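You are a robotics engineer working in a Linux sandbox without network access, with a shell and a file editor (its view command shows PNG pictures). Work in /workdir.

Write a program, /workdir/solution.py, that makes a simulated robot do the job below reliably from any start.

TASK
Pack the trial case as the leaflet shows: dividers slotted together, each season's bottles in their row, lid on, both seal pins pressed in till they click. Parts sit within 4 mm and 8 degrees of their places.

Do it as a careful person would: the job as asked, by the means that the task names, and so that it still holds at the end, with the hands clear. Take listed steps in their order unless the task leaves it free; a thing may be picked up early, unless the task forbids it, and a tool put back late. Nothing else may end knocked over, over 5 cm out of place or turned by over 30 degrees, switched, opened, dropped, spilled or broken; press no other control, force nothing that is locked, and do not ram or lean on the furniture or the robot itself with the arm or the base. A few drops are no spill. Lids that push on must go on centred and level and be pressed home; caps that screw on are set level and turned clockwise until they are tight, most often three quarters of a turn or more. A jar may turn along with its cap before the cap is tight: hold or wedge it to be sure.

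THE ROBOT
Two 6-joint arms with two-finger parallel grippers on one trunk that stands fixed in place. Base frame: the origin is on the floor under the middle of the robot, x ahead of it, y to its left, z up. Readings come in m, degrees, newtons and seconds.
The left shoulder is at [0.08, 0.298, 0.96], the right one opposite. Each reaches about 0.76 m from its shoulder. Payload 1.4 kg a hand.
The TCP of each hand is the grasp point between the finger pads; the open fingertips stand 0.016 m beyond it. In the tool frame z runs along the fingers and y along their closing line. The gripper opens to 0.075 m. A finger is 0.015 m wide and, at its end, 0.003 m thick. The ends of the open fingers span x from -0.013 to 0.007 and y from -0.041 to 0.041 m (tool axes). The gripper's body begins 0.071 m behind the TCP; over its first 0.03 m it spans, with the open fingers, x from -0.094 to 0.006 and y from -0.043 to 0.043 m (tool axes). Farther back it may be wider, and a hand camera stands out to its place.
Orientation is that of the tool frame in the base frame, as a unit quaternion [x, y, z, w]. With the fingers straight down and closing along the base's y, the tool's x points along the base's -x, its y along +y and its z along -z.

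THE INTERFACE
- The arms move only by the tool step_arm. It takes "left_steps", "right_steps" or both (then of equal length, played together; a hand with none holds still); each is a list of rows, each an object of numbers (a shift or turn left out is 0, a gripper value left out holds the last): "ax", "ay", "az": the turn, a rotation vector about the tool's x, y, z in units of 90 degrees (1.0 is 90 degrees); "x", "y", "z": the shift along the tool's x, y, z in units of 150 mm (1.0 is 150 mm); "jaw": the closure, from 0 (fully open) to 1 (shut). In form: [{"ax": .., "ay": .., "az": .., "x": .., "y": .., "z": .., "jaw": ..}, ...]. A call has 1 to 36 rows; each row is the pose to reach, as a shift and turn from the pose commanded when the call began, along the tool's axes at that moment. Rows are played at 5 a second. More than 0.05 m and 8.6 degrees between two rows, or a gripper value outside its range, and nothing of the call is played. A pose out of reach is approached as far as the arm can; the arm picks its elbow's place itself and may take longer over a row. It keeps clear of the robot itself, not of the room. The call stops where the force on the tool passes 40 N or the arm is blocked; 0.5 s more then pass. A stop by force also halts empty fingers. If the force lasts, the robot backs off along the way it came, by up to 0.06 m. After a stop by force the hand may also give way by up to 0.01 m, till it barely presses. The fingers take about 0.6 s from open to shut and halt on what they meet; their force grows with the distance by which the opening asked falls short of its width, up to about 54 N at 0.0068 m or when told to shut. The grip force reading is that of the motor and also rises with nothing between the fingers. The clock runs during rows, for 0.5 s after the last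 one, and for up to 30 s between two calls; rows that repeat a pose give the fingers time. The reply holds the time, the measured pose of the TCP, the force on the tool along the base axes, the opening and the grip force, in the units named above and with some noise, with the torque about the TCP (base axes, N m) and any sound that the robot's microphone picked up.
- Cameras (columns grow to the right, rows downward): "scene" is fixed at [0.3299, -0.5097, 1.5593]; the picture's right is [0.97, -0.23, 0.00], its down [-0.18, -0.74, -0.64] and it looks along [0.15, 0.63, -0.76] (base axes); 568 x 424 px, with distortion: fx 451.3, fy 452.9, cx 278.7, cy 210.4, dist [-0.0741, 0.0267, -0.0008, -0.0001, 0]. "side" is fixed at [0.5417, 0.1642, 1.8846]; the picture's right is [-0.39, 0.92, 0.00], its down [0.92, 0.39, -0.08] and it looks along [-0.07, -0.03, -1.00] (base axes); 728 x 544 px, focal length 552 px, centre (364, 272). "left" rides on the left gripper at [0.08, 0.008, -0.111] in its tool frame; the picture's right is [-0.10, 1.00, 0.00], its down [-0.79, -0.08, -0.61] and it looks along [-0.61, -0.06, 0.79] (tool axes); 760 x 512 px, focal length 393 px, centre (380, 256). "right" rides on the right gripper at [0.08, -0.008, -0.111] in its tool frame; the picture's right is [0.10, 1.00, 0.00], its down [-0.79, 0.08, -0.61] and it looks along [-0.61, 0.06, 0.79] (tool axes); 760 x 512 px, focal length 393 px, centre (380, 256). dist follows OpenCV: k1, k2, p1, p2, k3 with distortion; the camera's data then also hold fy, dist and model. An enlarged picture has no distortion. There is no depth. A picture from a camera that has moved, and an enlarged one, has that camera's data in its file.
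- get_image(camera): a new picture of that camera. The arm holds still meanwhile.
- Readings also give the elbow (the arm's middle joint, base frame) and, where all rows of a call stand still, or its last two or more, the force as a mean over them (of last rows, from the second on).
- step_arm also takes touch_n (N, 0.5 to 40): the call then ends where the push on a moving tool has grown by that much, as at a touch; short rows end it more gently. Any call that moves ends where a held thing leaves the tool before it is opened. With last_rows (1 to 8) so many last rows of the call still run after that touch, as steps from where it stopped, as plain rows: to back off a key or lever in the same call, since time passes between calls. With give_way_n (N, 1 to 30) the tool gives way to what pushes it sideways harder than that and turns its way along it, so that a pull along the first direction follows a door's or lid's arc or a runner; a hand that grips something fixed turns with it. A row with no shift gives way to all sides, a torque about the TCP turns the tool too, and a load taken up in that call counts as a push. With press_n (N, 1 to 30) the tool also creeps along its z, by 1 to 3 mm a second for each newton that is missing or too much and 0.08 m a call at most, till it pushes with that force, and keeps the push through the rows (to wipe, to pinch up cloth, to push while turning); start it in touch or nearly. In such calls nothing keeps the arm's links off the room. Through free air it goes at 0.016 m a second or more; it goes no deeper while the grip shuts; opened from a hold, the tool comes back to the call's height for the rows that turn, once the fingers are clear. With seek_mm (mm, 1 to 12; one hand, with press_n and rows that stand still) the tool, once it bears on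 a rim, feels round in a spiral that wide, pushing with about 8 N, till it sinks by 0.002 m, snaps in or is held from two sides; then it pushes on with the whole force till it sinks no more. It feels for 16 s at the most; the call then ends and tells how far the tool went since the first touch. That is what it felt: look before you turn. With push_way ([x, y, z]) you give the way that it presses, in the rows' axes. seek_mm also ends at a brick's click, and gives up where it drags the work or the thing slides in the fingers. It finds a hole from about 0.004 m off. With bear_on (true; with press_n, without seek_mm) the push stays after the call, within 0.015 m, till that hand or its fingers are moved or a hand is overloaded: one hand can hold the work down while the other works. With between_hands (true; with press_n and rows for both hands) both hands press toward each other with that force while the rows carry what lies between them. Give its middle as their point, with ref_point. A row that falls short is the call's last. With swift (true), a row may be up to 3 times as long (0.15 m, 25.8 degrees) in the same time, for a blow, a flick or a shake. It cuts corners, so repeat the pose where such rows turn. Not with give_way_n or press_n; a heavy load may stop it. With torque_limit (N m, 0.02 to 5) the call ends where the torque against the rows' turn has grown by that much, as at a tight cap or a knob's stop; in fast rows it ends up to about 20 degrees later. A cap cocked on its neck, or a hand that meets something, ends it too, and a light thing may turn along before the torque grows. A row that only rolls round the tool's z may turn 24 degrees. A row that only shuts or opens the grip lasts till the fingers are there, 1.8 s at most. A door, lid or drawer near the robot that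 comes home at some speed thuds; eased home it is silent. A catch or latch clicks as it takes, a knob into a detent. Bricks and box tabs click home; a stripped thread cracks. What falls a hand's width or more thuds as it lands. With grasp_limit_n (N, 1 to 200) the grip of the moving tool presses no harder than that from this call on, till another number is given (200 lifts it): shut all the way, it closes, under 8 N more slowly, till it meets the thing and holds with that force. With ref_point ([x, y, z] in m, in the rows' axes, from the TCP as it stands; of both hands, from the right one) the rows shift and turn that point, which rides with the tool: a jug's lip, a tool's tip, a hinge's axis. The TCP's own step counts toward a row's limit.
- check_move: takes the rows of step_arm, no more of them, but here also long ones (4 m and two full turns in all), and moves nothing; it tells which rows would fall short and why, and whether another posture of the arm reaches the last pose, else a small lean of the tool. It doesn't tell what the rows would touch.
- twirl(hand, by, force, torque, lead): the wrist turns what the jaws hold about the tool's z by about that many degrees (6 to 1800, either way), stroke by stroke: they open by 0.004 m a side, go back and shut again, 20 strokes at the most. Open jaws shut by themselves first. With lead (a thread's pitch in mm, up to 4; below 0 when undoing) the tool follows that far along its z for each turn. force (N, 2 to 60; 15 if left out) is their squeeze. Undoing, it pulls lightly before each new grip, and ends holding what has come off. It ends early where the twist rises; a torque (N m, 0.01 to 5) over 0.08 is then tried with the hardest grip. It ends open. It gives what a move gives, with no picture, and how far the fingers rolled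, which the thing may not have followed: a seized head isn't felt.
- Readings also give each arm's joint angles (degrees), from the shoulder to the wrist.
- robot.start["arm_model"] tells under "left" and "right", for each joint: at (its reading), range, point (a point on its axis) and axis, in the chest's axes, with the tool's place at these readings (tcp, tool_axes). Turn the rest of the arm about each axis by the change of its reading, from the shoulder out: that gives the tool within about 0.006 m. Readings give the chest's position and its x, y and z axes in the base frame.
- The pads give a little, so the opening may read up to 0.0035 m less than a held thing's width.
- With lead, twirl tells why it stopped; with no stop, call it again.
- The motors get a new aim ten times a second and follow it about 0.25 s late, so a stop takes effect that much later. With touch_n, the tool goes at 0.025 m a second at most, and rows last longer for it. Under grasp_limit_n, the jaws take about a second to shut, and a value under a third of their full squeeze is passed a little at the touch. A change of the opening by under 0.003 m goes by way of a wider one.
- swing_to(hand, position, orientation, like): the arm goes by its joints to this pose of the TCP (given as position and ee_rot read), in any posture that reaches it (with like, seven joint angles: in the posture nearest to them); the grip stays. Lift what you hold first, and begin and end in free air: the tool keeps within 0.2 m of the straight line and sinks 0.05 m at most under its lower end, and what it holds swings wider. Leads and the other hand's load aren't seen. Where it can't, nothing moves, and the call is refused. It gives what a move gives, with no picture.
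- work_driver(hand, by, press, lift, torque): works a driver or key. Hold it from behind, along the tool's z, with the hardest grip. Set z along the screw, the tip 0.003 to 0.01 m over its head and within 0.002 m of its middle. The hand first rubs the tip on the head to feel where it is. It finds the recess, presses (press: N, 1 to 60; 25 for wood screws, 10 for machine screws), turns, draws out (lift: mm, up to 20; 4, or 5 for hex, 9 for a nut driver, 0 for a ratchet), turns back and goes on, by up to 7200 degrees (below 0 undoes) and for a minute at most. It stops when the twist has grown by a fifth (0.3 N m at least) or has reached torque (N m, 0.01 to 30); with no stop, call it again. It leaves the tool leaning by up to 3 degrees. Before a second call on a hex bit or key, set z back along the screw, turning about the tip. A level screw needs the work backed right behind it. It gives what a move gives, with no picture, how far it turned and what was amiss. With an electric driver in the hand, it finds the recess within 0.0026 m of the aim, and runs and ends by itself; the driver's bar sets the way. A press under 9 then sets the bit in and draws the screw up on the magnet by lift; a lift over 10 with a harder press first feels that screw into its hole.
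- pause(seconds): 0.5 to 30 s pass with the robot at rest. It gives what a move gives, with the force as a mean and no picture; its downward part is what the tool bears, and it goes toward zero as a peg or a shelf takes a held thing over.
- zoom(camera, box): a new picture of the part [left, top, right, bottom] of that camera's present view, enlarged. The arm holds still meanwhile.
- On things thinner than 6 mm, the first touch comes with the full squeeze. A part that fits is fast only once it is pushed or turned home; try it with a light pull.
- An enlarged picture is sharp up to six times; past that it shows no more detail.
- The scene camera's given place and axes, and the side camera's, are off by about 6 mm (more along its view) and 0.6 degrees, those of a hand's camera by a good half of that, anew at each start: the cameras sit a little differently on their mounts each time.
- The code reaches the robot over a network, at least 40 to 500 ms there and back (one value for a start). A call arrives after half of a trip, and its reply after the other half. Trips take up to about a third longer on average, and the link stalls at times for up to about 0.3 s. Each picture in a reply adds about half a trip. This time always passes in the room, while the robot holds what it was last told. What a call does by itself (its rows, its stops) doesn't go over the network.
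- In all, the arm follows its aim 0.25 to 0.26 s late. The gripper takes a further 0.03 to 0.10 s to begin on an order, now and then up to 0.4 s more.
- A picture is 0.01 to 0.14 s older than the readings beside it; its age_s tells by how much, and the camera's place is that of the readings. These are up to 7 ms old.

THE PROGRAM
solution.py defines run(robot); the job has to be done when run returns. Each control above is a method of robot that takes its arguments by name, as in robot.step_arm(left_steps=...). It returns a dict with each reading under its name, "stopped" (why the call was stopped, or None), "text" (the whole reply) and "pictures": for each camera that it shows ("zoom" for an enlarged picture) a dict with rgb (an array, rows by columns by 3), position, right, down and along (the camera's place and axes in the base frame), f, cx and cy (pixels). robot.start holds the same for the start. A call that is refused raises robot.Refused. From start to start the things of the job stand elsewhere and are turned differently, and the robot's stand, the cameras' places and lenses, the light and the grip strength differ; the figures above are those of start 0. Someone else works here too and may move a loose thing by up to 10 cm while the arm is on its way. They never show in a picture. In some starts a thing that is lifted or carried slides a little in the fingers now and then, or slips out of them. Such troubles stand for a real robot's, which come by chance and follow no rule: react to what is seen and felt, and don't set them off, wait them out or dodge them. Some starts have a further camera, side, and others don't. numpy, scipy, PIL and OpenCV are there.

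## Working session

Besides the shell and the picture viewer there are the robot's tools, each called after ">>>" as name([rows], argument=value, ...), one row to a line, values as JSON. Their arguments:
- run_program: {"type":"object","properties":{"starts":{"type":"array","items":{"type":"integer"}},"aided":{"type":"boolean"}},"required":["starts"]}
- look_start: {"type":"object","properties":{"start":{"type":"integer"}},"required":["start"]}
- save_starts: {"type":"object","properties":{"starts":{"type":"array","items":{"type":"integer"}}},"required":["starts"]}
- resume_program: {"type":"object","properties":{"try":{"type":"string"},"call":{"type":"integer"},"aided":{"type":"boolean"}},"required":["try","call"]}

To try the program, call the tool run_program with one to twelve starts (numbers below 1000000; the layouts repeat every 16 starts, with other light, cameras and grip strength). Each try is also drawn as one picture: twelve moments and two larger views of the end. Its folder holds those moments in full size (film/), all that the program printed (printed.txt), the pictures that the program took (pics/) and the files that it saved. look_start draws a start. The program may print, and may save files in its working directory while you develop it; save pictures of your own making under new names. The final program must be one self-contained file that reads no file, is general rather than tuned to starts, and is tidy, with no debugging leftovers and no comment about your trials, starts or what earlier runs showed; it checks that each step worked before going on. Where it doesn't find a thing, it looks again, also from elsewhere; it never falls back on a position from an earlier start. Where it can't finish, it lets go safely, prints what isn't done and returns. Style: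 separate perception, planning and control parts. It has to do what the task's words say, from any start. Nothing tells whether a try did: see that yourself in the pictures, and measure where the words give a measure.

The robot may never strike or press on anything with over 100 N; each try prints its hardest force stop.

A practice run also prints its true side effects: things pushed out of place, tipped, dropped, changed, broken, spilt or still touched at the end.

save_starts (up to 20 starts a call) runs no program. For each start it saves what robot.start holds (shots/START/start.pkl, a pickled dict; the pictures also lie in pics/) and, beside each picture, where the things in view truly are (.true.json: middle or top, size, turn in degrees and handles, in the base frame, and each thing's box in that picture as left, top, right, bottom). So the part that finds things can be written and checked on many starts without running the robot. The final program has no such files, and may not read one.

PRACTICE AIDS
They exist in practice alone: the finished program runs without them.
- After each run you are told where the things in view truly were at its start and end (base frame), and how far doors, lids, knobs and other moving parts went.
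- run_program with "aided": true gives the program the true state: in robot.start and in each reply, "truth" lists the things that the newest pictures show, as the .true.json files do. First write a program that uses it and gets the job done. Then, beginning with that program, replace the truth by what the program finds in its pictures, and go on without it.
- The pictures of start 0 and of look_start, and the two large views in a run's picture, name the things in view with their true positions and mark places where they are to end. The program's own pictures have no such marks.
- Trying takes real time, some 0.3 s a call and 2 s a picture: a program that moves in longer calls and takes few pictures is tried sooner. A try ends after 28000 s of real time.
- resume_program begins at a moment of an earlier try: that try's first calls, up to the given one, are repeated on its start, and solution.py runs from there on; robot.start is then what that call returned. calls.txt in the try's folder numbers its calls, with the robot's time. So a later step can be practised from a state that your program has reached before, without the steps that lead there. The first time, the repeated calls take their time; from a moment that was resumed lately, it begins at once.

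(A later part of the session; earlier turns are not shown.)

>>> run_program(starts=[200,201,202,203,204,205,206,207])

```text
start 200: the program ran to its end; ended at 1188 s after 620 calls; force stops 0; side effects: none; picture: runs/035_start200/film.png
truly, at the start (base frame, m): long divider middle [0.443, 0.49, 0.774], turned -90.0 degrees; long divider middle [0.479, 0.49, 0.774], turned -90.0 degrees; short divider middle [0.335, 0.49, 0.774], turned -90.0 degrees; short divider middle [0.371, 0.49, 0.774], turned -90.0 degrees; short divider middle [0.407, 0.49, 0.774], turned -90.0 degrees; spring feed bottle middle [0.381, 0.004, 0.789], turned 144.0 degrees; spring feed bottle middle [0.503, -0.003, 0.789], turned -106.0 degrees; spring feed bottle middle [0.637, 0.127, 0.789], turned 164.0 degrees; summer feed bottle middle [0.644, 0.021, 0.789], turned -84.0 degrees; summer feed bottle middle [0.288, 0.164, 0.789], turned 54.0 degrees; summer feed bottle middle [0.33, -0.257, 0.789], turned -73.0 degrees; autumn feed bottle middle [0.473, -0.238, 0.789], turned 78.0 degrees; autumn feed bottle middle [0.392, -0.178, 0.789], turned -82.0 degrees; autumn feed bottle middle [0.661, -0.149, 0.789], turned -12.0 degrees; winter feed bottle middle [0.338, 0.094, 0.789], turned -17.0 degrees; winter feed bottle middle [0.548, -0.11, 0.789], turned 103.0 degrees
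truly, at the end (base frame, m): long divider middle [0.504, 0.2, 0.772], turned 90.0 degrees; long divider middle [0.458, 0.2, 0.772], turned 90.0 degrees; short divider middle [0.481, 0.154, 0.772], turned 180.0 degrees; short divider middle [0.482, 0.2, 0.772], turned -180.0 degrees; short divider middle [0.481, 0.246, 0.772], turned -180.0 degrees; spring feed bottle middle [0.529, 0.268, 0.793], turned -172.0 degrees; spring feed bottle middle [0.483, 0.268, 0.793], turned -61.0 degrees; spring feed bottle middle [0.437, 0.269, 0.793], turned -167.0 degrees; summer feed bottle middle [0.437, 0.223, 0.793], turned -40.0 degrees; summer feed bottle middle [0.529, 0.222, 0.793], turned -7.0 degrees; summer feed bottle middle [0.482, 0.223, 0.793], turned 31.0 degrees; autumn feed bottle middle [0.482, 0.179, 0.793], turned 108.0 degrees; autumn feed bottle middle [0.528, 0.178, 0.793], turned 23.0 degrees; autumn feed bottle middle [0.437, 0.179, 0.793], turned 32.0 degrees; winter feed bottle middle [0.528, 0.129, 0.793], turned -47.0 degrees; winter feed bottle middle [0.435, 0.131, 0.793], turned 118.0 degrees
The case is packed and sealed.

start 201: the program ran to its end; ended at 1377 s after 703 calls; force stops 0; side effects: none; picture: runs/035_start201/film.png
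truly, at the start (base frame, m): long divider middle [0.493, 0.44, 0.774], turned -90.0 degrees; long divider middle [0.529, 0.44, 0.774], turned -90.0 degrees; short divider middle [0.385, 0.44, 0.774], turned -90.0 degrees; short divider middle [0.421, 0.44, 0.774], turned -90.0 degrees; short divider middle [0.457, 0.44, 0.774], turned -90.0 degrees; spring feed bottle middle [0.674, 0.156, 0.789], turned 92.0 degrees; spring feed bottle middle [0.41, -0.047, 0.789], turned -94.0 degrees; spring feed bottle middle [0.385, 0.032, 0.789], turned -97.0 degrees; summer feed bottle middle [0.617, -0.332, 0.789], turned 168.0 degrees; summer feed bottle middle [0.575, -0.099, 0.789], turned -162.0 degrees; summer feed bottle middle [0.371, -0.119, 0.789], turned 177.0 degrees; autumn feed bottle middle [0.491, -0.037, 0.789], turned -131.0 degrees; autumn feed bottle middle [0.554, -0.168, 0.789], turned -96.0 degrees; autumn feed bottle middle [0.701, -0.16, 0.789], turned 84.0 degrees; winter feed bottle middle [0.493, -0.268, 0.789], turned 29.0 degrees; winter feed bottle middle [0.376, -0.345, 0.789], turned -124.0 degrees
truly, at the end (base frame, m): long divider middle [0.554, 0.149, 0.772], turned 90.0 degrees; long divider middle [0.508, 0.149, 0.772], turned 90.0 degrees; short divider middle [0.531, 0.104, 0.772], turned -180.0 degrees; short divider middle [0.531, 0.15, 0.772], turned -180.0 degrees; short divider middle [0.531, 0.195, 0.772], turned 180.0 degrees; spring feed bottle middle [0.487, 0.217, 0.793], turned 91.0 degrees; spring feed bottle middle [0.532, 0.217, 0.793], turned -64.0 degrees; spring feed bottle middle [0.577, 0.22, 0.793], turned -62.0 degrees; summer feed bottle middle [0.533, 0.174, 0.793], turned -149.0 degrees; summer feed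 bottle middle [0.487, 0.174, 0.793], turned -118.0 degrees; summer feed bottle middle [0.576, 0.171, 0.793], turned -124.0 degrees; autumn feed bottle middle [0.576, 0.125, 0.793], turned -87.0 degrees; autumn feed bottle middle [0.532, 0.128, 0.793], turned -66.0 degrees; autumn feed bottle middle [0.487, 0.127, 0.793], turned 111.0 degrees; winter feed bottle middle [0.575, 0.081, 0.793], turned 71.0 degrees; winter feed bottle middle [0.487, 0.082, 0.793], turned -65.0 degrees
The case is packed and sealed.

start 202: the program ran to its end; ended at 1271 s after 598 calls; force stops 0; side effects: none; picture: runs/035_start202/film.png
truly, at the start (base frame, m): long divider middle [0.443, 0.49, 0.774], turned -90.0 degrees; long divider middle [0.479, 0.49, 0.774], turned -90.0 degrees; short divider middle [0.335, 0.49, 0.774], turned -90.0 degrees; short divider middle [0.371, 0.49, 0.774], turned -90.0 degrees; short divider middle [0.407, 0.49, 0.774], turned -90.0 degrees; spring feed bottle middle [0.444, -0.002, 0.789], turned -73.0 degrees; spring feed bottle middle [0.417, -0.219, 0.789], turned -124.0 degrees; spring feed bottle middle [0.561, 0.005, 0.789], turned 79.0 degrees; summer feed bottle middle [0.449, -0.143, 0.789], turned -43.0 degrees; summer feed bottle middle [0.29, 0.23, 0.789], turned -70.0 degrees; summer feed bottle middle [0.607, -0.072, 0.789], turned -104.0 degrees; autumn feed bottle middle [0.342, -0.228, 0.789], turned 106.0 degrees; autumn feed bottle middle [0.584, -0.253, 0.789], turned 1.0 degrees; autumn feed bottle middle [0.602, 0.18, 0.789], turned 74.0 degrees; winter feed bottle middle [0.353, -0.076, 0.789], turned -109.0 degrees; winter feed bottle middle [0.321, 0.046, 0.789], turned -135.0 degrees
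truly, at the end (base frame, m): long divider middle [0.504, 0.2, 0.772], turned 90.0 degrees; long divider middle [0.458, 0.2, 0.772], turned 90.0 degrees; short divider middle [0.481, 0.155, 0.772], turned -180.0 degrees; short divider middle [0.481, 0.201, 0.772], turned -180.0 degrees; short divider middle [0.481, 0.246, 0.772], turned -180.0 degrees; spring feed bottle middle [0.527, 0.268, 0.793], turned -43.0 degrees; spring feed bottle middle [0.437, 0.27, 0.793], turned -93.0 degrees; spring feed bottle middle [0.482, 0.27, 0.793], turned 95.0 degrees; summer feed bottle middle [0.482, 0.223, 0.793], turned 48.0 degrees; summer feed bottle middle [0.526, 0.224, 0.793], turned -84.0 degrees; summer feed bottle middle [0.435, 0.225, 0.793], turned -73.0 degrees; autumn feed bottle middle [0.482, 0.177, 0.793], turned 92.0 degrees; autumn feed bottle middle [0.436, 0.179, 0.793], turned 62.0 degrees; autumn feed bottle middle [0.528, 0.178, 0.793], turned 29.0 degrees; winter feed bottle middle [0.48, 0.131, 0.793], turned -49.0 degrees; winter feed bottle middle [0.528, 0.131, 0.793], turned -149.0 degrees
The case is packed and sealed.

start 203: the program ran to its end; ended at 1223 s after 685 calls; force stops 0; side effects: none; picture: runs/035_start203/film.png
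truly, at the start (base frame, m): long divider middle [0.493, 0.44, 0.774], turned -90.0 degrees; long divider middle [0.529, 0.44, 0.774], turned -90.0 degrees; short divider middle [0.385, 0.44, 0.774], turned -90.0 degrees; short divider middle [0.421, 0.44, 0.774], turned -90.0 degrees; short divider middle [0.457, 0.44, 0.774], turned -90.0 degrees; spring feed bottle middle [0.605, -0.363, 0.789], turned 12.0 degrees; spring feed bottle middle [0.493, -0.377, 0.789], turned 64.0 degrees; spring feed bottle middle [0.503, -0.042, 0.789], turned 36.0 degrees; summer feed bottle middle [0.722, -0.194, 0.789], turned -174.0 degrees; summer feed bottle middle [0.575, -0.186, 0.789], turned -76.0 degrees; summer feed bottle middle [0.43, -0.092, 0.789], turned 156.0 degrees; autumn feed bottle middle [0.402, -0.004, 0.789], turned -34.0 degrees; autumn feed bottle middle [0.443, -0.268, 0.789], turned 69.0 degrees; autumn feed bottle middle [0.697, 0.067, 0.789], turned 170.0 degrees; winter feed bottle middle [0.379, -0.177, 0.789], turned 119.0 degrees; winter feed bottle middle [0.503, -0.154, 0.789], turned -103.0 degrees
truly, at the end (base frame, m): long divider middle [0.554, 0.15, 0.772], turned 90.0 degrees; long divider middle [0.508, 0.15, 0.772], turned 90.0 degrees; short divider middle [0.531, 0.105, 0.772], turned -180.0 degrees; short divider middle [0.531, 0.151, 0.772], turned 180.0 degrees; short divider middle [0.531, 0.197, 0.772], turned -180.0 degrees; spring feed bottle middle [0.485, 0.221, 0.793], turned 55.0 degrees; spring feed bottle middle [0.533, 0.219, 0.793], turned 155.0 degrees; spring feed bottle middle [0.578, 0.218, 0.793], turned 67.0 degrees; summer feed bottle middle [0.486, 0.175, 0.793], turned -144.0 degrees; summer feed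 bottle middle [0.531, 0.175, 0.793], turned 0.0 degrees; summer feed bottle middle [0.578, 0.172, 0.793], turned -158.0 degrees; autumn feed bottle middle [0.578, 0.126, 0.793], turned 11.0 degrees; autumn feed bottle middle [0.486, 0.129, 0.793], turned 115.0 degrees; autumn feed bottle middle [0.532, 0.127, 0.793], turned -160.0 degrees; winter feed bottle middle [0.578, 0.08, 0.793], turned 179.0 degrees; winter feed bottle middle [0.532, 0.083, 0.793], turned -71.0 degrees
The case is packed and sealed.

start 204: the program ran to its end; ended at 1070 s after 614 calls; force stops 0; side effects: none; picture: runs/035_start204/film.png
truly, at the start (base frame, m): long divider middle [0.443, 0.44, 0.774], turned -90.0 degrees; long divider middle [0.479, 0.44, 0.774], turned -90.0 degrees; short divider middle [0.335, 0.44, 0.774], turned -90.0 degrees; short divider middle [0.371, 0.44, 0.774], turned -90.0 degrees; short divider middle [0.407, 0.44, 0.774], turned -90.0 degrees; spring feed bottle middle [0.619, 0.131, 0.789], turned -31.0 degrees; spring feed bottle middle [0.582, -0.038, 0.789], turned 146.0 degrees; spring feed bottle middle [0.353, -0.026, 0.789], turned 47.0 degrees; summer feed bottle middle [0.462, -0.033, 0.789], turned -16.0 degrees; summer feed bottle middle [0.325, -0.118, 0.789], turned -100.0 degrees; summer feed bottle middle [0.366, -0.21, 0.789], turned -78.0 degrees; autumn feed bottle middle [0.277, -0.293, 0.789], turned -27.0 degrees; autumn feed bottle middle [0.515, -0.283, 0.789], turned 123.0 degrees; autumn feed bottle middle [0.283, 0.039, 0.789], turned 79.0 degrees; winter feed bottle middle [0.397, -0.116, 0.789], turned -16.0 degrees; winter feed bottle middle [0.428, -0.341, 0.789], turned -97.0 degrees
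truly, at the end (base frame, m): long divider middle [0.504, 0.151, 0.772], turned 90.0 degrees; long divider middle [0.458, 0.151, 0.772], turned 90.0 degrees; short divider middle [0.482, 0.105, 0.772], turned -180.0 degrees; short divider middle [0.481, 0.151, 0.772], turned -180.0 degrees; short divider middle [0.481, 0.197, 0.772], turned -180.0 degrees; spring feed bottle middle [0.483, 0.22, 0.793], turned -46.0 degrees; spring feed bottle middle [0.436, 0.219, 0.793], turned 146.0 degrees; spring feed bottle middle [0.528, 0.219, 0.793], turned 92.0 degrees; summer feed bottle middle [0.48, 0.174, 0.793], turned 74.0 degrees; summer feed bottle middle [0.527, 0.173, 0.793], turned -115.0 degrees; summer feed bottle middle [0.436, 0.175, 0.793], turned -93.0 degrees; autumn feed bottle middle [0.437, 0.129, 0.793], turned -56.0 degrees; autumn feed bottle middle [0.481, 0.127, 0.793], turned 168.0 degrees; autumn feed bottle middle [0.528, 0.127, 0.793], turned 78.0 degrees; winter feed bottle middle [0.528, 0.081, 0.793], turned -30.0 degrees; winter feed bottle middle [0.483, 0.083, 0.793], turned -37.0 degrees
The case is packed and sealed.

start 205: the program ran to its end; ended at 1227 s after 622 calls; force stops 0; side effects: none; picture: runs/035_start205/film.png
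truly, at the start (base frame, m): long divider middle [0.493, 0.34, 0.774], turned -90.0 degrees; long divider middle [0.529, 0.34, 0.774], turned -90.0 degrees; short divider middle [0.385, 0.34, 0.774], turned -90.0 degrees; short divider middle [0.421, 0.34, 0.774], turned -90.0 degrees; short divider middle [0.457, 0.34, 0.774], turned -90.0 degrees; spring feed bottle middle [0.617, -0.131, 0.789], turned 126.0 degrees; spring feed bottle middle [0.449, -0.26, 0.789], turned -10.0 degrees; spring feed bottle middle [0.423, -0.127, 0.789], turned -101.0 degrees; summer feed bottle middle [0.53, -0.221, 0.789], turned -77.0 degrees; summer feed bottle middle [0.372, -0.044, 0.789], turned 99.0 degrees; summer feed bottle middle [0.351, -0.16, 0.789], turned -121.0 degrees; autumn feed bottle middle [0.615, -0.401, 0.789], turned 39.0 degrees; autumn feed bottle middle [0.467, -0.431, 0.789], turned -6.0 degrees; autumn feed bottle middle [0.649, -0.26, 0.789], turned -71.0 degrees; winter feed bottle middle [0.371, -0.484, 0.789], turned 130.0 degrees; winter feed bottle middle [0.529, -0.142, 0.789], turned -55.0 degrees
truly, at the end (base frame, m): long divider middle [0.554, 0.049, 0.772], turned 90.0 degrees; long divider middle [0.508, 0.049, 0.772], turned 90.0 degrees; short divider middle [0.531, 0.05, 0.772], turned -180.0 degrees; short divider middle [0.531, 0.003, 0.772], turned 180.0 degrees; short divider middle [0.532, 0.095, 0.772], turned 180.0 degrees; spring feed bottle middle [0.532, 0.119, 0.793], turned 141.0 degrees; spring feed bottle middle [0.485, 0.12, 0.793], turned 21.0 degrees; spring feed bottle middle [0.578, 0.117, 0.793], turned -71.0 degrees; summer feed bottle middle [0.487, 0.073, 0.793], turned -47.0 degrees; summer feed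 bottle middle [0.578, 0.071, 0.793], turned 145.0 degrees; summer feed bottle middle [0.533, 0.072, 0.793], turned -120.0 degrees; autumn feed bottle middle [0.531, 0.027, 0.793], turned 88.0 degrees; autumn feed bottle middle [0.577, 0.027, 0.793], turned 55.0 degrees; autumn feed bottle middle [0.486, 0.028, 0.793], turned -25.0 degrees; winter feed bottle middle [0.533, -0.018, 0.793], turned -154.0 degrees; winter feed bottle middle [0.579, -0.018, 0.793], turned -24.0 degrees
The case is packed and sealed.

start 206: the program ran to its end; ended at 1453 s after 740 calls; force stops 0; side effects: none; picture: runs/035_start206/film.png
truly, at the start (base frame, m): long divider middle [0.493, 0.49, 0.774], turned -90.0 degrees; long divider middle [0.529, 0.49, 0.774], turned -90.0 degrees; short divider middle [0.385, 0.49, 0.774], turned -90.0 degrees; short divider middle [0.421, 0.49, 0.774], turned -90.0 degrees; short divider middle [0.457, 0.49, 0.774], turned -90.0 degrees; spring feed bottle middle [0.477, -0.357, 0.789], turned 108.0 degrees; spring feed bottle middle [0.489, -0.002, 0.789], turned -140.0 degrees; spring feed bottle middle [0.379, 0.381, 0.789], turned 65.0 degrees; summer feed bottle middle [0.499, -0.166, 0.789], turned 168.0 degrees; summer feed bottle middle [0.402, -0.23, 0.789], turned -157.0 degrees; summer feed bottle middle [0.662, -0.154, 0.789], turned 78.0 degrees; autumn feed bottle middle [0.485, -0.077, 0.789], turned 43.0 degrees; autumn feed bottle middle [0.576, -0.276, 0.789], turned -108.0 degrees; autumn feed bottle middle [0.374, 0.049, 0.789], turned 131.0 degrees; winter feed bottle middle [0.637, 0.006, 0.789], turned -53.0 degrees; winter feed bottle middle [0.371, -0.061, 0.789], turned -99.0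 degrees
truly, at the end (base frame, m): long divider middle [0.554, 0.2, 0.772], turned 90.0 degrees; long divider middle [0.508, 0.2, 0.772], turned 90.0 degrees; short divider middle [0.531, 0.154, 0.772], turned 180.0 degrees; short divider middle [0.531, 0.2, 0.772], turned 180.0 degrees; short divider middle [0.531, 0.246, 0.772], turned 180.0 degrees; spring feed bottle middle [0.486, 0.268, 0.793], turned -177.0 degrees; spring feed bottle middle [0.533, 0.269, 0.793], turned -110.0 degrees; spring feed bottle middle [0.577, 0.269, 0.793], turned 50.0 degrees; summer feed bottle middle [0.532, 0.223, 0.793], turned -88.0 degrees; summer feed bottle middle [0.578, 0.222, 0.793], turned -98.0 degrees; summer feed bottle middle [0.486, 0.225, 0.793], turned 108.0 degrees; autumn feed bottle middle [0.532, 0.178, 0.793], turned 132.0 degrees; autumn feed bottle middle [0.485, 0.179, 0.793], turned -64.0 degrees; autumn feed bottle middle [0.578, 0.176, 0.793], turned 175.0 degrees; winter feed bottle middle [0.485, 0.133, 0.793], turned -38.0 degrees; winter feed bottle middle [0.577, 0.13, 0.793], turned -54.0 degrees
The case is packed and sealed.

start 207: the program ran to its end; ended at 1418 s after 724 calls; force stops 0; side effects: none; picture: runs/035_start207/film.png
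truly, at the start (base frame, m): long divider middle [0.493, 0.44, 0.774], turned -90.0 degrees; long divider middle [0.529, 0.44, 0.774], turned -90.0 degrees; short divider middle [0.385, 0.44, 0.774], turned -90.0 degrees; short divider middle [0.421, 0.44, 0.774], turned -90.0 degrees; short divider middle [0.457, 0.44, 0.774], turned -90.0 degrees; spring feed bottle middle [0.427, -0.262, 0.789], turned 126.0 degrees; spring feed bottle middle [0.528, -0.186, 0.789], turned -76.0 degrees; spring feed bottle middle [0.718, -0.13, 0.789], turned -68.0 degrees; summer feed bottle middle [0.638, -0.214, 0.789], turned -82.0 degrees; summer feed bottle middle [0.708, 0.013, 0.789], turned 49.0 degrees; summer feed bottle middle [0.357, -0.381, 0.789], turned -30.0 degrees; autumn feed bottle middle [0.373, 0.015, 0.789], turned -128.0 degrees; autumn feed bottle middle [0.453, -0.379, 0.789], turned 139.0 degrees; autumn feed bottle middle [0.698, 0.165, 0.789], turned -91.0 degrees; winter feed bottle middle [0.643, -0.34, 0.789], turned -142.0 degrees; winter feed bottle middle [0.367, -0.084, 0.789], turned 158.0 degrees
truly, at the end (base frame, m): long divider middle [0.554, 0.149, 0.772], turned 90.0 degrees; long divider middle [0.508, 0.149, 0.772], turned 90.0 degrees; short divider middle [0.531, 0.104, 0.772], turned 180.0 degrees; short divider middle [0.531, 0.15, 0.772], turned 180.0 degrees; short divider middle [0.531, 0.195, 0.772], turned 180.0 degrees; spring feed bottle middle [0.576, 0.218, 0.793], turned 171.0 degrees; spring feed bottle middle [0.531, 0.217, 0.793], turned -29.0 degrees; spring feed bottle middle [0.485, 0.217, 0.793], turned -37.0 degrees; summer feed bottle middle [0.533, 0.173, 0.793], turned -52.0 degrees; summer feed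 bottle middle [0.487, 0.173, 0.793], turned 48.0 degrees; summer feed bottle middle [0.578, 0.172, 0.793], turned 60.0 degrees; autumn feed bottle middle [0.578, 0.126, 0.793], turned -84.0 degrees; autumn feed bottle middle [0.533, 0.128, 0.793], turned -160.0 degrees; autumn feed bottle middle [0.487, 0.126, 0.793], turned -58.0 degrees; winter feed bottle middle [0.486, 0.082, 0.793], turned -97.0 degrees; winter feed bottle middle [0.578, 0.081, 0.793], turned -156.0 degrees
The case is packed and sealed.
```

```bash
cd /workdir && wc -l solution.py && md5sum solution.py && ls runs | tail -20 && free -m
```

```text
2072 solution.py
26f40551fe031c641ece62d55092e612  solution.py
033_start124
033_start97
033_start99
034_start128
034_start130
034_start132
034_start136
034_start138
034_start139
034_start141
034_start142
034_start143
035_start200
035_start201
035_start202
035_start203
035_start204
035_start205
035_start206
035_start207
               total        used        free      shared  buff/cache   available
Mem:            3984         357        3350          13         528        3626
Swap:              0           0           0
```

```bash
cd /workdir && ls runs/035_start200 runs/035_start200/film && ls runs/035_start200/pics | tail -8 && cat tmp/cat.py && tail -30 runs/035_start200/calls.txt | cut -c1-260
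```

```text
runs/035_start200:
calls.txt
film
film.png
pics
printed.txt
solution.py

runs/035_start200/film:
00_0s.png
01_39s.png
02_78s.png
03_113s.png
04_210s.png
05_294s.png
06_370s.png
07_510s.png
08_706s.png
09_878s.png
10_1030s.png
11_1188s.png
654_left.json
654_left.png
655_zoom.json
655_zoom.png
670_left.json
670_left.png
671_zoom.json
671_zoom.png
import sys, cv2, numpy as np
out=sys.argv[1]; n=int(sys.argv[2]); fs=sys.argv[3:]
ims=[cv2.imread(f) for f in fs]
h=max(i.shape[0] for i in ims); w=max(i.shape[1] for i in ims)
P=[]
for f,i in zip(fs,ims):
    c=np.zeros((h,w,3),np.uint8); c[:i.shape[0],:i.shape[1]]=i
    cv2.putText(c,f.split('/')[-1][:-4],(5,15),0,0.5,(0,0,255),1)
    P.append(c)
while len(P)%n: P.append(np.zeros((h,w,3),np.uint8))
M=np.vstack([np.hstack(P[k:k+n]) for k in range(0,len(P),n)])
if M.shape[1]>1600:
    s=1600/M.shape[1]; M=cv2.resize(M,None,fx=s,fy=s,interpolation=cv2.INTER_AREA)
cv2.imwrite(out,M)
591 1141.8 s zoom
592 1142.2 s zoom
593 1143.7 s step_arm
594 1144.9 s step_arm
595 1146.9 s step_arm
596 1147.1 s get_image
597 1147.5 s get_image
598 1148.0 s zoom
599 1148.3 s zoom
600 1153.0 s step_arm
601 1153.3 s get_image
602 1153.7 s zoom
603 1156.6 s step_arm
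604 1158.1 s step_arm
605 1160.9 s step_arm
606 1162.7 s step_arm
607 1163.9 s step_arm
608 1165.0 s step_arm
609 1166.4 s step_arm
610 1167.5 s step_arm
611 1168.7 s step_arm
612 1170.0 s step_arm
613 1171.1 s step_arm
614 1172.9 s step_arm
615 1174.3 s step_arm
616 1176.2 s step_arm
617 1176.5 s get_image
618 1176.9 s zoom
619 1183.1 s step_arm
620 1187.8 s step_arm
```

>>> run_program(starts=[208,209,210,211,212,213,214,215])

```text
start 208: the program ran to its end; ended at 1129 s after 628 calls; force stops 0; side effects: none; picture: runs/036_start208/film.png
truly, at the start (base frame, m): long divider middle [0.493, 0.49, 0.774], turned -90.0 degrees; long divider middle [0.529, 0.49, 0.774], turned -90.0 degrees; short divider middle [0.385, 0.49, 0.774], turned -90.0 degrees; short divider middle [0.421, 0.49, 0.774], turned -90.0 degrees; short divider middle [0.457, 0.49, 0.774], turned -90.0 degrees; spring feed bottle middle [0.698, 0.147, 0.789], turned 110.0 degrees; spring feed bottle middle [0.347, -0.034, 0.789], turned 94.0 degrees; spring feed bottle middle [0.413, 0.107, 0.789], turned -147.0 degrees; summer feed bottle middle [0.6, -0.257, 0.789], turned 162.0 degrees; summer feed bottle middle [0.51, -0.019, 0.789], turned -108.0 degrees; summer feed bottle middle [0.333, -0.167, 0.789], turned -94.0 degrees; autumn feed bottle middle [0.464, -0.163, 0.789], turned -9.0 degrees; autumn feed bottle middle [0.409, 0.002, 0.789], turned 98.0 degrees; autumn feed bottle middle [0.628, 0.011, 0.789], turned -15.0 degrees; winter feed bottle middle [0.576, -0.141, 0.789], turned -46.0 degrees; winter feed bottle middle [0.337, 0.099, 0.789], turned -119.0 degrees
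truly, at the end (base frame, m): long divider middle [0.554, 0.2, 0.772], turned 90.0 degrees; long divider middle [0.508, 0.2, 0.772], turned 90.0 degrees; short divider middle [0.532, 0.155, 0.772], turned -180.0 degrees; short divider middle [0.532, 0.201, 0.772], turned -180.0 degrees; short divider middle [0.531, 0.246, 0.772], turned 180.0 degrees; spring feed bottle middle [0.578, 0.268, 0.793], turned 125.0 degrees; spring feed bottle middle [0.485, 0.268, 0.793], turned 139.0 degrees; spring feed bottle middle [0.533, 0.269, 0.793], turned -117.0 degrees; summer feed bottle middle [0.485, 0.225, 0.793], turned -138.0 degrees; summer feed bottle middle [0.533, 0.224, 0.793], turned -32.0 degrees; summer feed bottle middle [0.578, 0.222, 0.793], turned -34.0 degrees; autumn feed bottle middle [0.532, 0.178, 0.793], turned 81.0 degrees; autumn feed bottle middle [0.578, 0.176, 0.793], turned 129.0 degrees; autumn feed bottle middle [0.486, 0.179, 0.793], turned 1.0 degrees; winter feed bottle middle [0.485, 0.133, 0.793], turned -15.0 degrees; winter feed bottle middle [0.578, 0.13, 0.793], turned -89.0 degrees
The case is packed and sealed.

start 209: the program ran to its end; ended at 1152 s after 595 calls; force stops 0; side effects: none; picture: runs/036_start209/film.png
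truly, at the start (base frame, m): long divider middle [0.393, 0.54, 0.774], turned -90.0 degrees; long divider middle [0.429, 0.54, 0.774], turned -90.0 degrees; short divider middle [0.285, 0.54, 0.774], turned -90.0 degrees; short divider middle [0.321, 0.54, 0.774], turned -90.0 degrees; short divider middle [0.357, 0.54, 0.774], turned -90.0 degrees; spring feed bottle middle [0.575, -0.063, 0.789], turned 94.0 degrees; spring feed bottle middle [0.373, -0.059, 0.789], turned -84.0 degrees; spring feed bottle middle [0.442, -0.272, 0.789], turned 157.0 degrees; summer feed bottle middle [0.549, -0.127, 0.789], turned -77.0 degrees; summer feed bottle middle [0.551, 0.05, 0.789], turned 57.0 degrees; summer feed bottle middle [0.27, -0.232, 0.789], turned 90.0 degrees; autumn feed bottle middle [0.237, -0.001, 0.789], turned 98.0 degrees; autumn feed bottle middle [0.464, -0.12, 0.789], turned 80.0 degrees; autumn feed bottle middle [0.264, 0.132, 0.789], turned -160.0 degrees; winter feed bottle middle [0.498, -0.053, 0.789], turned 166.0 degrees; winter feed bottle middle [0.403, 0.057, 0.789], turned 149.0 degrees
truly, at the end (base frame, m): long divider middle [0.454, 0.25, 0.772], turned 90.0 degrees; long divider middle [0.408, 0.25, 0.772], turned 90.0 degrees; short divider middle [0.431, 0.204, 0.772], turned 180.0 degrees; short divider middle [0.431, 0.25, 0.772], turned 180.0 degrees; short divider middle [0.431, 0.296, 0.772], turned 180.0 degrees; spring feed bottle middle [0.433, 0.319, 0.793], turned 123.0 degrees; spring feed bottle middle [0.478, 0.319, 0.793], turned -39.0 degrees; spring feed bottle middle [0.387, 0.318, 0.793], turned -173.0 degrees; summer feed bottle middle [0.384, 0.272, 0.793], turned -33.0 degrees; summer feed bottle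 middle [0.478, 0.273, 0.793], turned 146.0 degrees; summer feed bottle middle [0.433, 0.273, 0.793], turned -151.0 degrees; autumn feed bottle middle [0.432, 0.227, 0.793], turned 82.0 degrees; autumn feed bottle middle [0.387, 0.226, 0.793], turned 170.0 degrees; autumn feed bottle middle [0.477, 0.226, 0.793], turned -176.0 degrees; winter feed bottle middle [0.386, 0.183, 0.793], turned -179.0 degrees; winter feed bottle middle [0.432, 0.181, 0.793], turned 134.0 degrees
The case is packed and sealed.

start 210: the program ran to its end; ended at 1171 s after 601 calls; force stops 0; side effects: none; picture: runs/036_start210/film.png
truly, at the start (base frame, m): long divider middle [0.443, 0.44, 0.774], turned -90.0 degrees; long divider middle [0.479, 0.44, 0.774], turned -90.0 degrees; short divider middle [0.335, 0.44, 0.774], turned -90.0 degrees; short divider middle [0.371, 0.44, 0.774], turned -90.0 degrees; short divider middle [0.407, 0.44, 0.774], turned -90.0 degrees; spring feed bottle middle [0.572, -0.158, 0.789], turned 140.0 degrees; spring feed bottle middle [0.48, -0.069, 0.789], turned -33.0 degrees; spring feed bottle middle [0.503, -0.242, 0.789], turned -35.0 degrees; summer feed bottle middle [0.348, -0.21, 0.789], turned 43.0 degrees; summer feed bottle middle [0.403, -0.061, 0.789], turned -158.0 degrees; summer feed bottle middle [0.498, -0.384, 0.789], turned -126.0 degrees; autumn feed bottle middle [0.603, 0.017, 0.789], turned -63.0 degrees; autumn feed bottle middle [0.588, -0.08, 0.789], turned -100.0 degrees; autumn feed bottle middle [0.32, 0.031, 0.789], turned 177.0 degrees; winter feed bottle middle [0.439, -0.142, 0.789], turned 10.0 degrees; winter feed bottle middle [0.617, -0.236, 0.789], turned 149.0 degrees
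truly, at the end (base frame, m): long divider middle [0.504, 0.15, 0.772], turned 90.0 degrees; long divider middle [0.458, 0.151, 0.772], turned 90.0 degrees; short divider middle [0.48, 0.105, 0.772], turned 180.0 degrees; short divider middle [0.481, 0.151, 0.772], turned 180.0 degrees; short divider middle [0.481, 0.197, 0.772], turned 180.0 degrees; spring feed bottle middle [0.482, 0.221, 0.793], turned 169.0 degrees; spring feed bottle middle [0.528, 0.219, 0.793], turned 12.0 degrees; spring feed bottle middle [0.436, 0.221, 0.793], turned -5.0 degrees; summer feed bottle middle [0.482, 0.172, 0.793], turned 147.0 degrees; summer feed bottle middle [0.528, 0.172, 0.793], turned -173.0 degrees; summer feed bottle middle [0.435, 0.175, 0.793], turned -52.0 degrees; autumn feed bottle middle [0.436, 0.129, 0.793], turned -48.0 degrees; autumn feed bottle middle [0.482, 0.129, 0.793], turned -100.0 degrees; autumn feed bottle middle [0.528, 0.126, 0.793], turned 161.0 degrees; winter feed bottle middle [0.527, 0.082, 0.793], turned 53.0 degrees; winter feed bottle middle [0.436, 0.083, 0.793], turned -167.0 degrees
The case is packed and sealed.

start 211: the program ran to its end; ended at 1203 s after 627 calls; force stops 0; side effects: none; picture: runs/036_start211/film.png
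truly, at the start (base frame, m): long divider middle [0.443, 0.44, 0.774], turned -90.0 degrees; long divider middle [0.479, 0.44, 0.774], turned -90.0 degrees; short divider middle [0.335, 0.44, 0.774], turned -90.0 degrees; short divider middle [0.371, 0.44, 0.774], turned -90.0 degrees; short divider middle [0.407, 0.44, 0.774], turned -90.0 degrees; spring feed bottle middle [0.6, -0.199, 0.789], turned 170.0 degrees; spring feed bottle middle [0.393, -0.183, 0.789], turned -64.0 degrees; spring feed bottle middle [0.49, -0.177, 0.789], turned 179.0 degrees; summer feed bottle middle [0.281, -0.255, 0.789], turned -155.0 degrees; summer feed bottle middle [0.356, -0.27, 0.789], turned 87.0 degrees; summer feed bottle middle [0.378, -0.053, 0.789], turned -120.0 degrees; autumn feed bottle middle [0.291, 0.109, 0.789], turned 160.0 degrees; autumn feed bottle middle [0.468, -0.065, 0.789], turned -53.0 degrees; autumn feed bottle middle [0.618, 0.158, 0.789], turned -170.0 degrees; winter feed bottle middle [0.301, 0.026, 0.789], turned 89.0 degrees; winter feed bottle middle [0.603, -0.003, 0.789], turned -150.0 degrees
truly, at the end (base frame, m): long divider middle [0.504, 0.15, 0.772], turned 90.0 degrees; long divider middle [0.458, 0.15, 0.772], turned 90.0 degrees; short divider middle [0.48, 0.104, 0.772], turned 180.0 degrees; short divider middle [0.481, 0.15, 0.772], turned 180.0 degrees; short divider middle [0.481, 0.196, 0.772], turned 180.0 degrees; spring feed bottle middle [0.436, 0.22, 0.793], turned -145.0 degrees; spring feed bottle middle [0.528, 0.218, 0.793], turned -19.0 degrees; spring feed bottle middle [0.481, 0.218, 0.793], turned -166.0 degrees; summer feed bottle middle [0.482, 0.172, 0.793], turned -35.0 degrees; summer feed bottle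 middle [0.436, 0.175, 0.793], turned 102.0 degrees; summer feed bottle middle [0.526, 0.172, 0.793], turned -134.0 degrees; autumn feed bottle middle [0.526, 0.127, 0.793], turned 146.0 degrees; autumn feed bottle middle [0.482, 0.128, 0.793], turned 37.0 degrees; autumn feed bottle middle [0.436, 0.127, 0.793], turned -110.0 degrees; winter feed bottle middle [0.527, 0.081, 0.793], turned 89.0 degrees; winter feed bottle middle [0.436, 0.083, 0.793], turned -134.0 degrees
The case is packed and sealed.

start 212: the program ran to its end; ended at 1032 s after 590 calls; force stops 0; side effects: none; picture: runs/036_start212/film.png
truly, at the start (base frame, m): long divider middle [0.393, 0.44, 0.774], turned -90.0 degrees; long divider middle [0.429, 0.44, 0.774], turned -90.0 degrees; short divider middle [0.285, 0.44, 0.774], turned -90.0 degrees; short divider middle [0.321, 0.44, 0.774], turned -90.0 degrees; short divider middle [0.357, 0.44, 0.774], turned -90.0 degrees; spring feed bottle middle [0.501, -0.064, 0.789], turned -108.0 degrees; spring feed bottle middle [0.282, -0.165, 0.789], turned 119.0 degrees; spring feed bottle middle [0.453, -0.186, 0.789], turned -89.0 degrees; summer feed bottle middle [0.574, -0.051, 0.789], turned -27.0 degrees; summer feed bottle middle [0.269, -0.356, 0.789], turned -157.0 degrees; summer feed bottle middle [0.386, -0.136, 0.789], turned -166.0 degrees; autumn feed bottle middle [0.373, -0.216, 0.789], turned -167.0 degrees; autumn feed bottle middle [0.455, -0.28, 0.789], turned 156.0 degrees; autumn feed bottle middle [0.288, -0.06, 0.789], turned 118.0 degrees; winter feed bottle middle [0.549, 0.062, 0.789], turned 34.0 degrees; winter feed bottle middle [0.628, -0.199, 0.789], turned 102.0 degrees
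truly, at the end (base frame, m): long divider middle [0.454, 0.15, 0.772], turned 90.0 degrees; long divider middle [0.408, 0.15, 0.772], turned 90.0 degrees; short divider middle [0.43, 0.104, 0.772], turned 180.0 degrees; short divider middle [0.43, 0.15, 0.772], turned 180.0 degrees; short divider middle [0.431, 0.196, 0.772], turned 180.0 degrees; spring feed bottle middle [0.432, 0.218, 0.793], turned -78.0 degrees; spring feed bottle middle [0.477, 0.219, 0.793], turned 164.0 degrees; spring feed bottle middle [0.386, 0.218, 0.793], turned -60.0 degrees; summer feed bottle middle [0.432, 0.173, 0.793], turned -12.0 degrees; summer feed bottle middle [0.386, 0.175, 0.793], turned -37.0 degrees; summer feed bottle middle [0.477, 0.173, 0.793], turned 164.0 degrees; autumn feed bottle middle [0.386, 0.128, 0.793], turned -138.0 degrees; autumn feed bottle middle [0.432, 0.128, 0.793], turned -159.0 degrees; autumn feed bottle middle [0.476, 0.126, 0.793], turned 117.0 degrees; winter feed bottle middle [0.385, 0.08, 0.793], turned 3.0 degrees; winter feed bottle middle [0.432, 0.081, 0.793], turned 132.0 degrees
The case is packed and sealed.

start 213: the program ran to its end; ended at 1174 s after 658 calls; force stops 0; side effects: none; picture: runs/036_start213/film.png
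truly, at the start (base frame, m): long divider middle [0.493, 0.44, 0.774], turned -90.0 degrees; long divider middle [0.529, 0.44, 0.774], turned -90.0 degrees; short divider middle [0.385, 0.44, 0.774], turned -90.0 degrees; short divider middle [0.421, 0.44, 0.774], turned -90.0 degrees; short divider middle [0.457, 0.44, 0.774], turned -90.0 degrees; spring feed bottle middle [0.639, -0.039, 0.789], turned 86.0 degrees; spring feed bottle middle [0.395, -0.044, 0.789], turned 79.0 degrees; spring feed bottle middle [0.396, 0.029, 0.789], turned -174.0 degrees; summer feed bottle middle [0.521, -0.023, 0.789], turned 87.0 degrees; summer feed bottle middle [0.384, 0.307, 0.789], turned -132.0 degrees; summer feed bottle middle [0.55, -0.099, 0.789], turned -25.0 degrees; autumn feed bottle middle [0.403, -0.285, 0.789], turned -25.0 degrees; autumn feed bottle middle [0.445, -0.124, 0.789], turned -53.0 degrees; autumn feed bottle middle [0.558, -0.192, 0.789], turned -122.0 degrees; winter feed bottle middle [0.701, 0.112, 0.789], turned 56.0 degrees; winter feed bottle middle [0.454, -0.363, 0.789], turned 6.0 degrees
truly, at the end (base frame, m): long divider middle [0.554, 0.15, 0.772], turned 90.0 degrees; long divider middle [0.508, 0.15, 0.772], turned 90.0 degrees; short divider middle [0.531, 0.104, 0.772], turned 180.0 degrees; short divider middle [0.531, 0.15, 0.772], turned -180.0 degrees; short divider middle [0.531, 0.196, 0.772], turned 180.0 degrees; spring feed bottle middle [0.486, 0.22, 0.793], turned 115.0 degrees; spring feed bottle middle [0.533, 0.218, 0.793], turned 122.0 degrees; spring feed bottle middle [0.578, 0.218, 0.793], turned -145.0 degrees; summer feed bottle middle [0.533, 0.172, 0.793], turned 162.0 degrees; summer feed bottle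 middle [0.578, 0.171, 0.793], turned -132.0 degrees; summer feed bottle middle [0.487, 0.174, 0.793], turned -10.0 degrees; autumn feed bottle middle [0.487, 0.128, 0.793], turned 19.0 degrees; autumn feed bottle middle [0.578, 0.125, 0.793], turned -10.0 degrees; autumn feed bottle middle [0.532, 0.129, 0.793], turned -78.0 degrees; winter feed bottle middle [0.578, 0.079, 0.793], turned 69.0 degrees; winter feed bottle middle [0.533, 0.082, 0.793], turned 66.0 degrees
The case is packed and sealed.

start 214: the program ran to its end; ended at 1128 s after 658 calls; force stops 0; side effects: none; picture: runs/036_start214/film.png
truly, at the start (base frame, m): long divider middle [0.493, 0.39, 0.774], turned -90.0 degrees; long divider middle [0.529, 0.39, 0.774], turned -90.0 degrees; short divider middle [0.385, 0.39, 0.774], turned -90.0 degrees; short divider middle [0.421, 0.39, 0.774], turned -90.0 degrees; short divider middle [0.457, 0.39, 0.774], turned -90.0 degrees; spring feed bottle middle [0.678, -0.373, 0.789], turned -10.0 degrees; spring feed bottle middle [0.437, -0.169, 0.789], turned -113.0 degrees; spring feed bottle middle [0.409, 0.27, 0.789], turned 164.0 degrees; summer feed bottle middle [0.488, -0.255, 0.789], turned 6.0 degrees; summer feed bottle middle [0.667, -0.162, 0.789], turned -23.0 degrees; summer feed bottle middle [0.416, -0.247, 0.789], turned 43.0 degrees; autumn feed bottle middle [0.593, -0.082, 0.789], turned -78.0 degrees; autumn feed bottle middle [0.426, -0.316, 0.789], turned -95.0 degrees; autumn feed bottle middle [0.366, -0.025, 0.789], turned -83.0 degrees; winter feed bottle middle [0.55, -0.177, 0.789], turned 51.0 degrees; winter feed bottle middle [0.358, -0.134, 0.789], turned -70.0 degrees
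truly, at the end (base frame, m): long divider middle [0.554, 0.1, 0.772], turned 90.0 degrees; long divider middle [0.508, 0.1, 0.772], turned 90.0 degrees; short divider middle [0.531, 0.055, 0.772], turned 180.0 degrees; short divider middle [0.531, 0.1, 0.772], turned -180.0 degrees; short divider middle [0.531, 0.147, 0.772], turned -180.0 degrees; spring feed bottle middle [0.486, 0.17, 0.793], turned 35.0 degrees; spring feed bottle middle [0.532, 0.168, 0.793], turned -68.0 degrees; spring feed bottle middle [0.578, 0.168, 0.793], turned 149.0 degrees; summer feed bottle middle [0.578, 0.123, 0.793], turned 51.0 degrees; summer feed bottle middle [0.487, 0.124, 0.793], turned 7.0 degrees; summer feed bottle middle [0.531, 0.124, 0.793], turned 73.0 degrees; autumn feed bottle middle [0.486, 0.078, 0.793], turned -63.0 degrees; autumn feed bottle middle [0.531, 0.077, 0.793], turned -50.0 degrees; autumn feed bottle middle [0.578, 0.076, 0.793], turned -38.0 degrees; winter feed bottle middle [0.579, 0.033, 0.793], turned 81.0 degrees; winter feed bottle middle [0.486, 0.033, 0.793], turned -54.0 degrees
The case is packed and sealed.

start 215: the program ran to its end; ended at 1259 s after 659 calls; force stops 0; side effects: none; picture: runs/036_start215/film.png
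truly, at the start (base frame, m): long divider middle [0.393, 0.54, 0.774], turned -90.0 degrees; long divider middle [0.429, 0.54, 0.774], turned -90.0 degrees; short divider middle [0.285, 0.54, 0.774], turned -90.0 degrees; short divider middle [0.321, 0.54, 0.774], turned -90.0 degrees; short divider middle [0.357, 0.54, 0.774], turned -90.0 degrees; spring feed bottle middle [0.267, 0.14, 0.789], turned -21.0 degrees; spring feed bottle middle [0.572, 0.058, 0.789], turned 44.0 degrees; spring feed bottle middle [0.56, -0.027, 0.789], turned -130.0 degrees; summer feed bottle middle [0.326, -0.156, 0.789], turned 72.0 degrees; summer feed bottle middle [0.3, 0.028, 0.789], turned -1.0 degrees; summer feed bottle middle [0.389, 0.033, 0.789], turned 93.0 degrees; autumn feed bottle middle [0.267, -0.066, 0.789], turned 127.0 degrees; autumn feed bottle middle [0.4, -0.16, 0.789], turned 101.0 degrees; autumn feed bottle middle [0.557, -0.151, 0.789], turned 161.0 degrees; winter feed bottle middle [0.568, 0.204, 0.789], turned 76.0 degrees; winter feed bottle middle [0.488, 0.064, 0.789], turned -106.0 degrees
truly, at the end (base frame, m): long divider middle [0.453, 0.249, 0.772], turned 90.0 degrees; long divider middle [0.407, 0.25, 0.772], turned 90.0 degrees; short divider middle [0.43, 0.204, 0.772], turned 180.0 degrees; short divider middle [0.43, 0.25, 0.772], turned 180.0 degrees; short divider middle [0.43, 0.295, 0.772], turned 180.0 degrees; spring feed bottle middle [0.477, 0.318, 0.793], turned 40.0 degrees; spring feed bottle middle [0.432, 0.319, 0.793], turned 74.0 degrees; spring feed bottle middle [0.386, 0.319, 0.793], turned -96.0 degrees; summer feed bottle middle [0.386, 0.272, 0.793], turned 176.0 degrees; summer feed bottle middle [0.477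, 0.272, 0.793], turned -16.0 degrees; summer feed bottle middle [0.429, 0.273, 0.793], turned 167.0 degrees; autumn feed bottle middle [0.476, 0.226, 0.793], turned 128.0 degrees; autumn feed bottle middle [0.432, 0.226, 0.793], turned -160.0 degrees; autumn feed bottle middle [0.386, 0.228, 0.793], turned -168.0 degrees; winter feed bottle middle [0.431, 0.18, 0.793], turned 136.0 degrees; winter feed bottle middle [0.476, 0.18, 0.793], turned -150.0 degrees
The case is packed and sealed.
```

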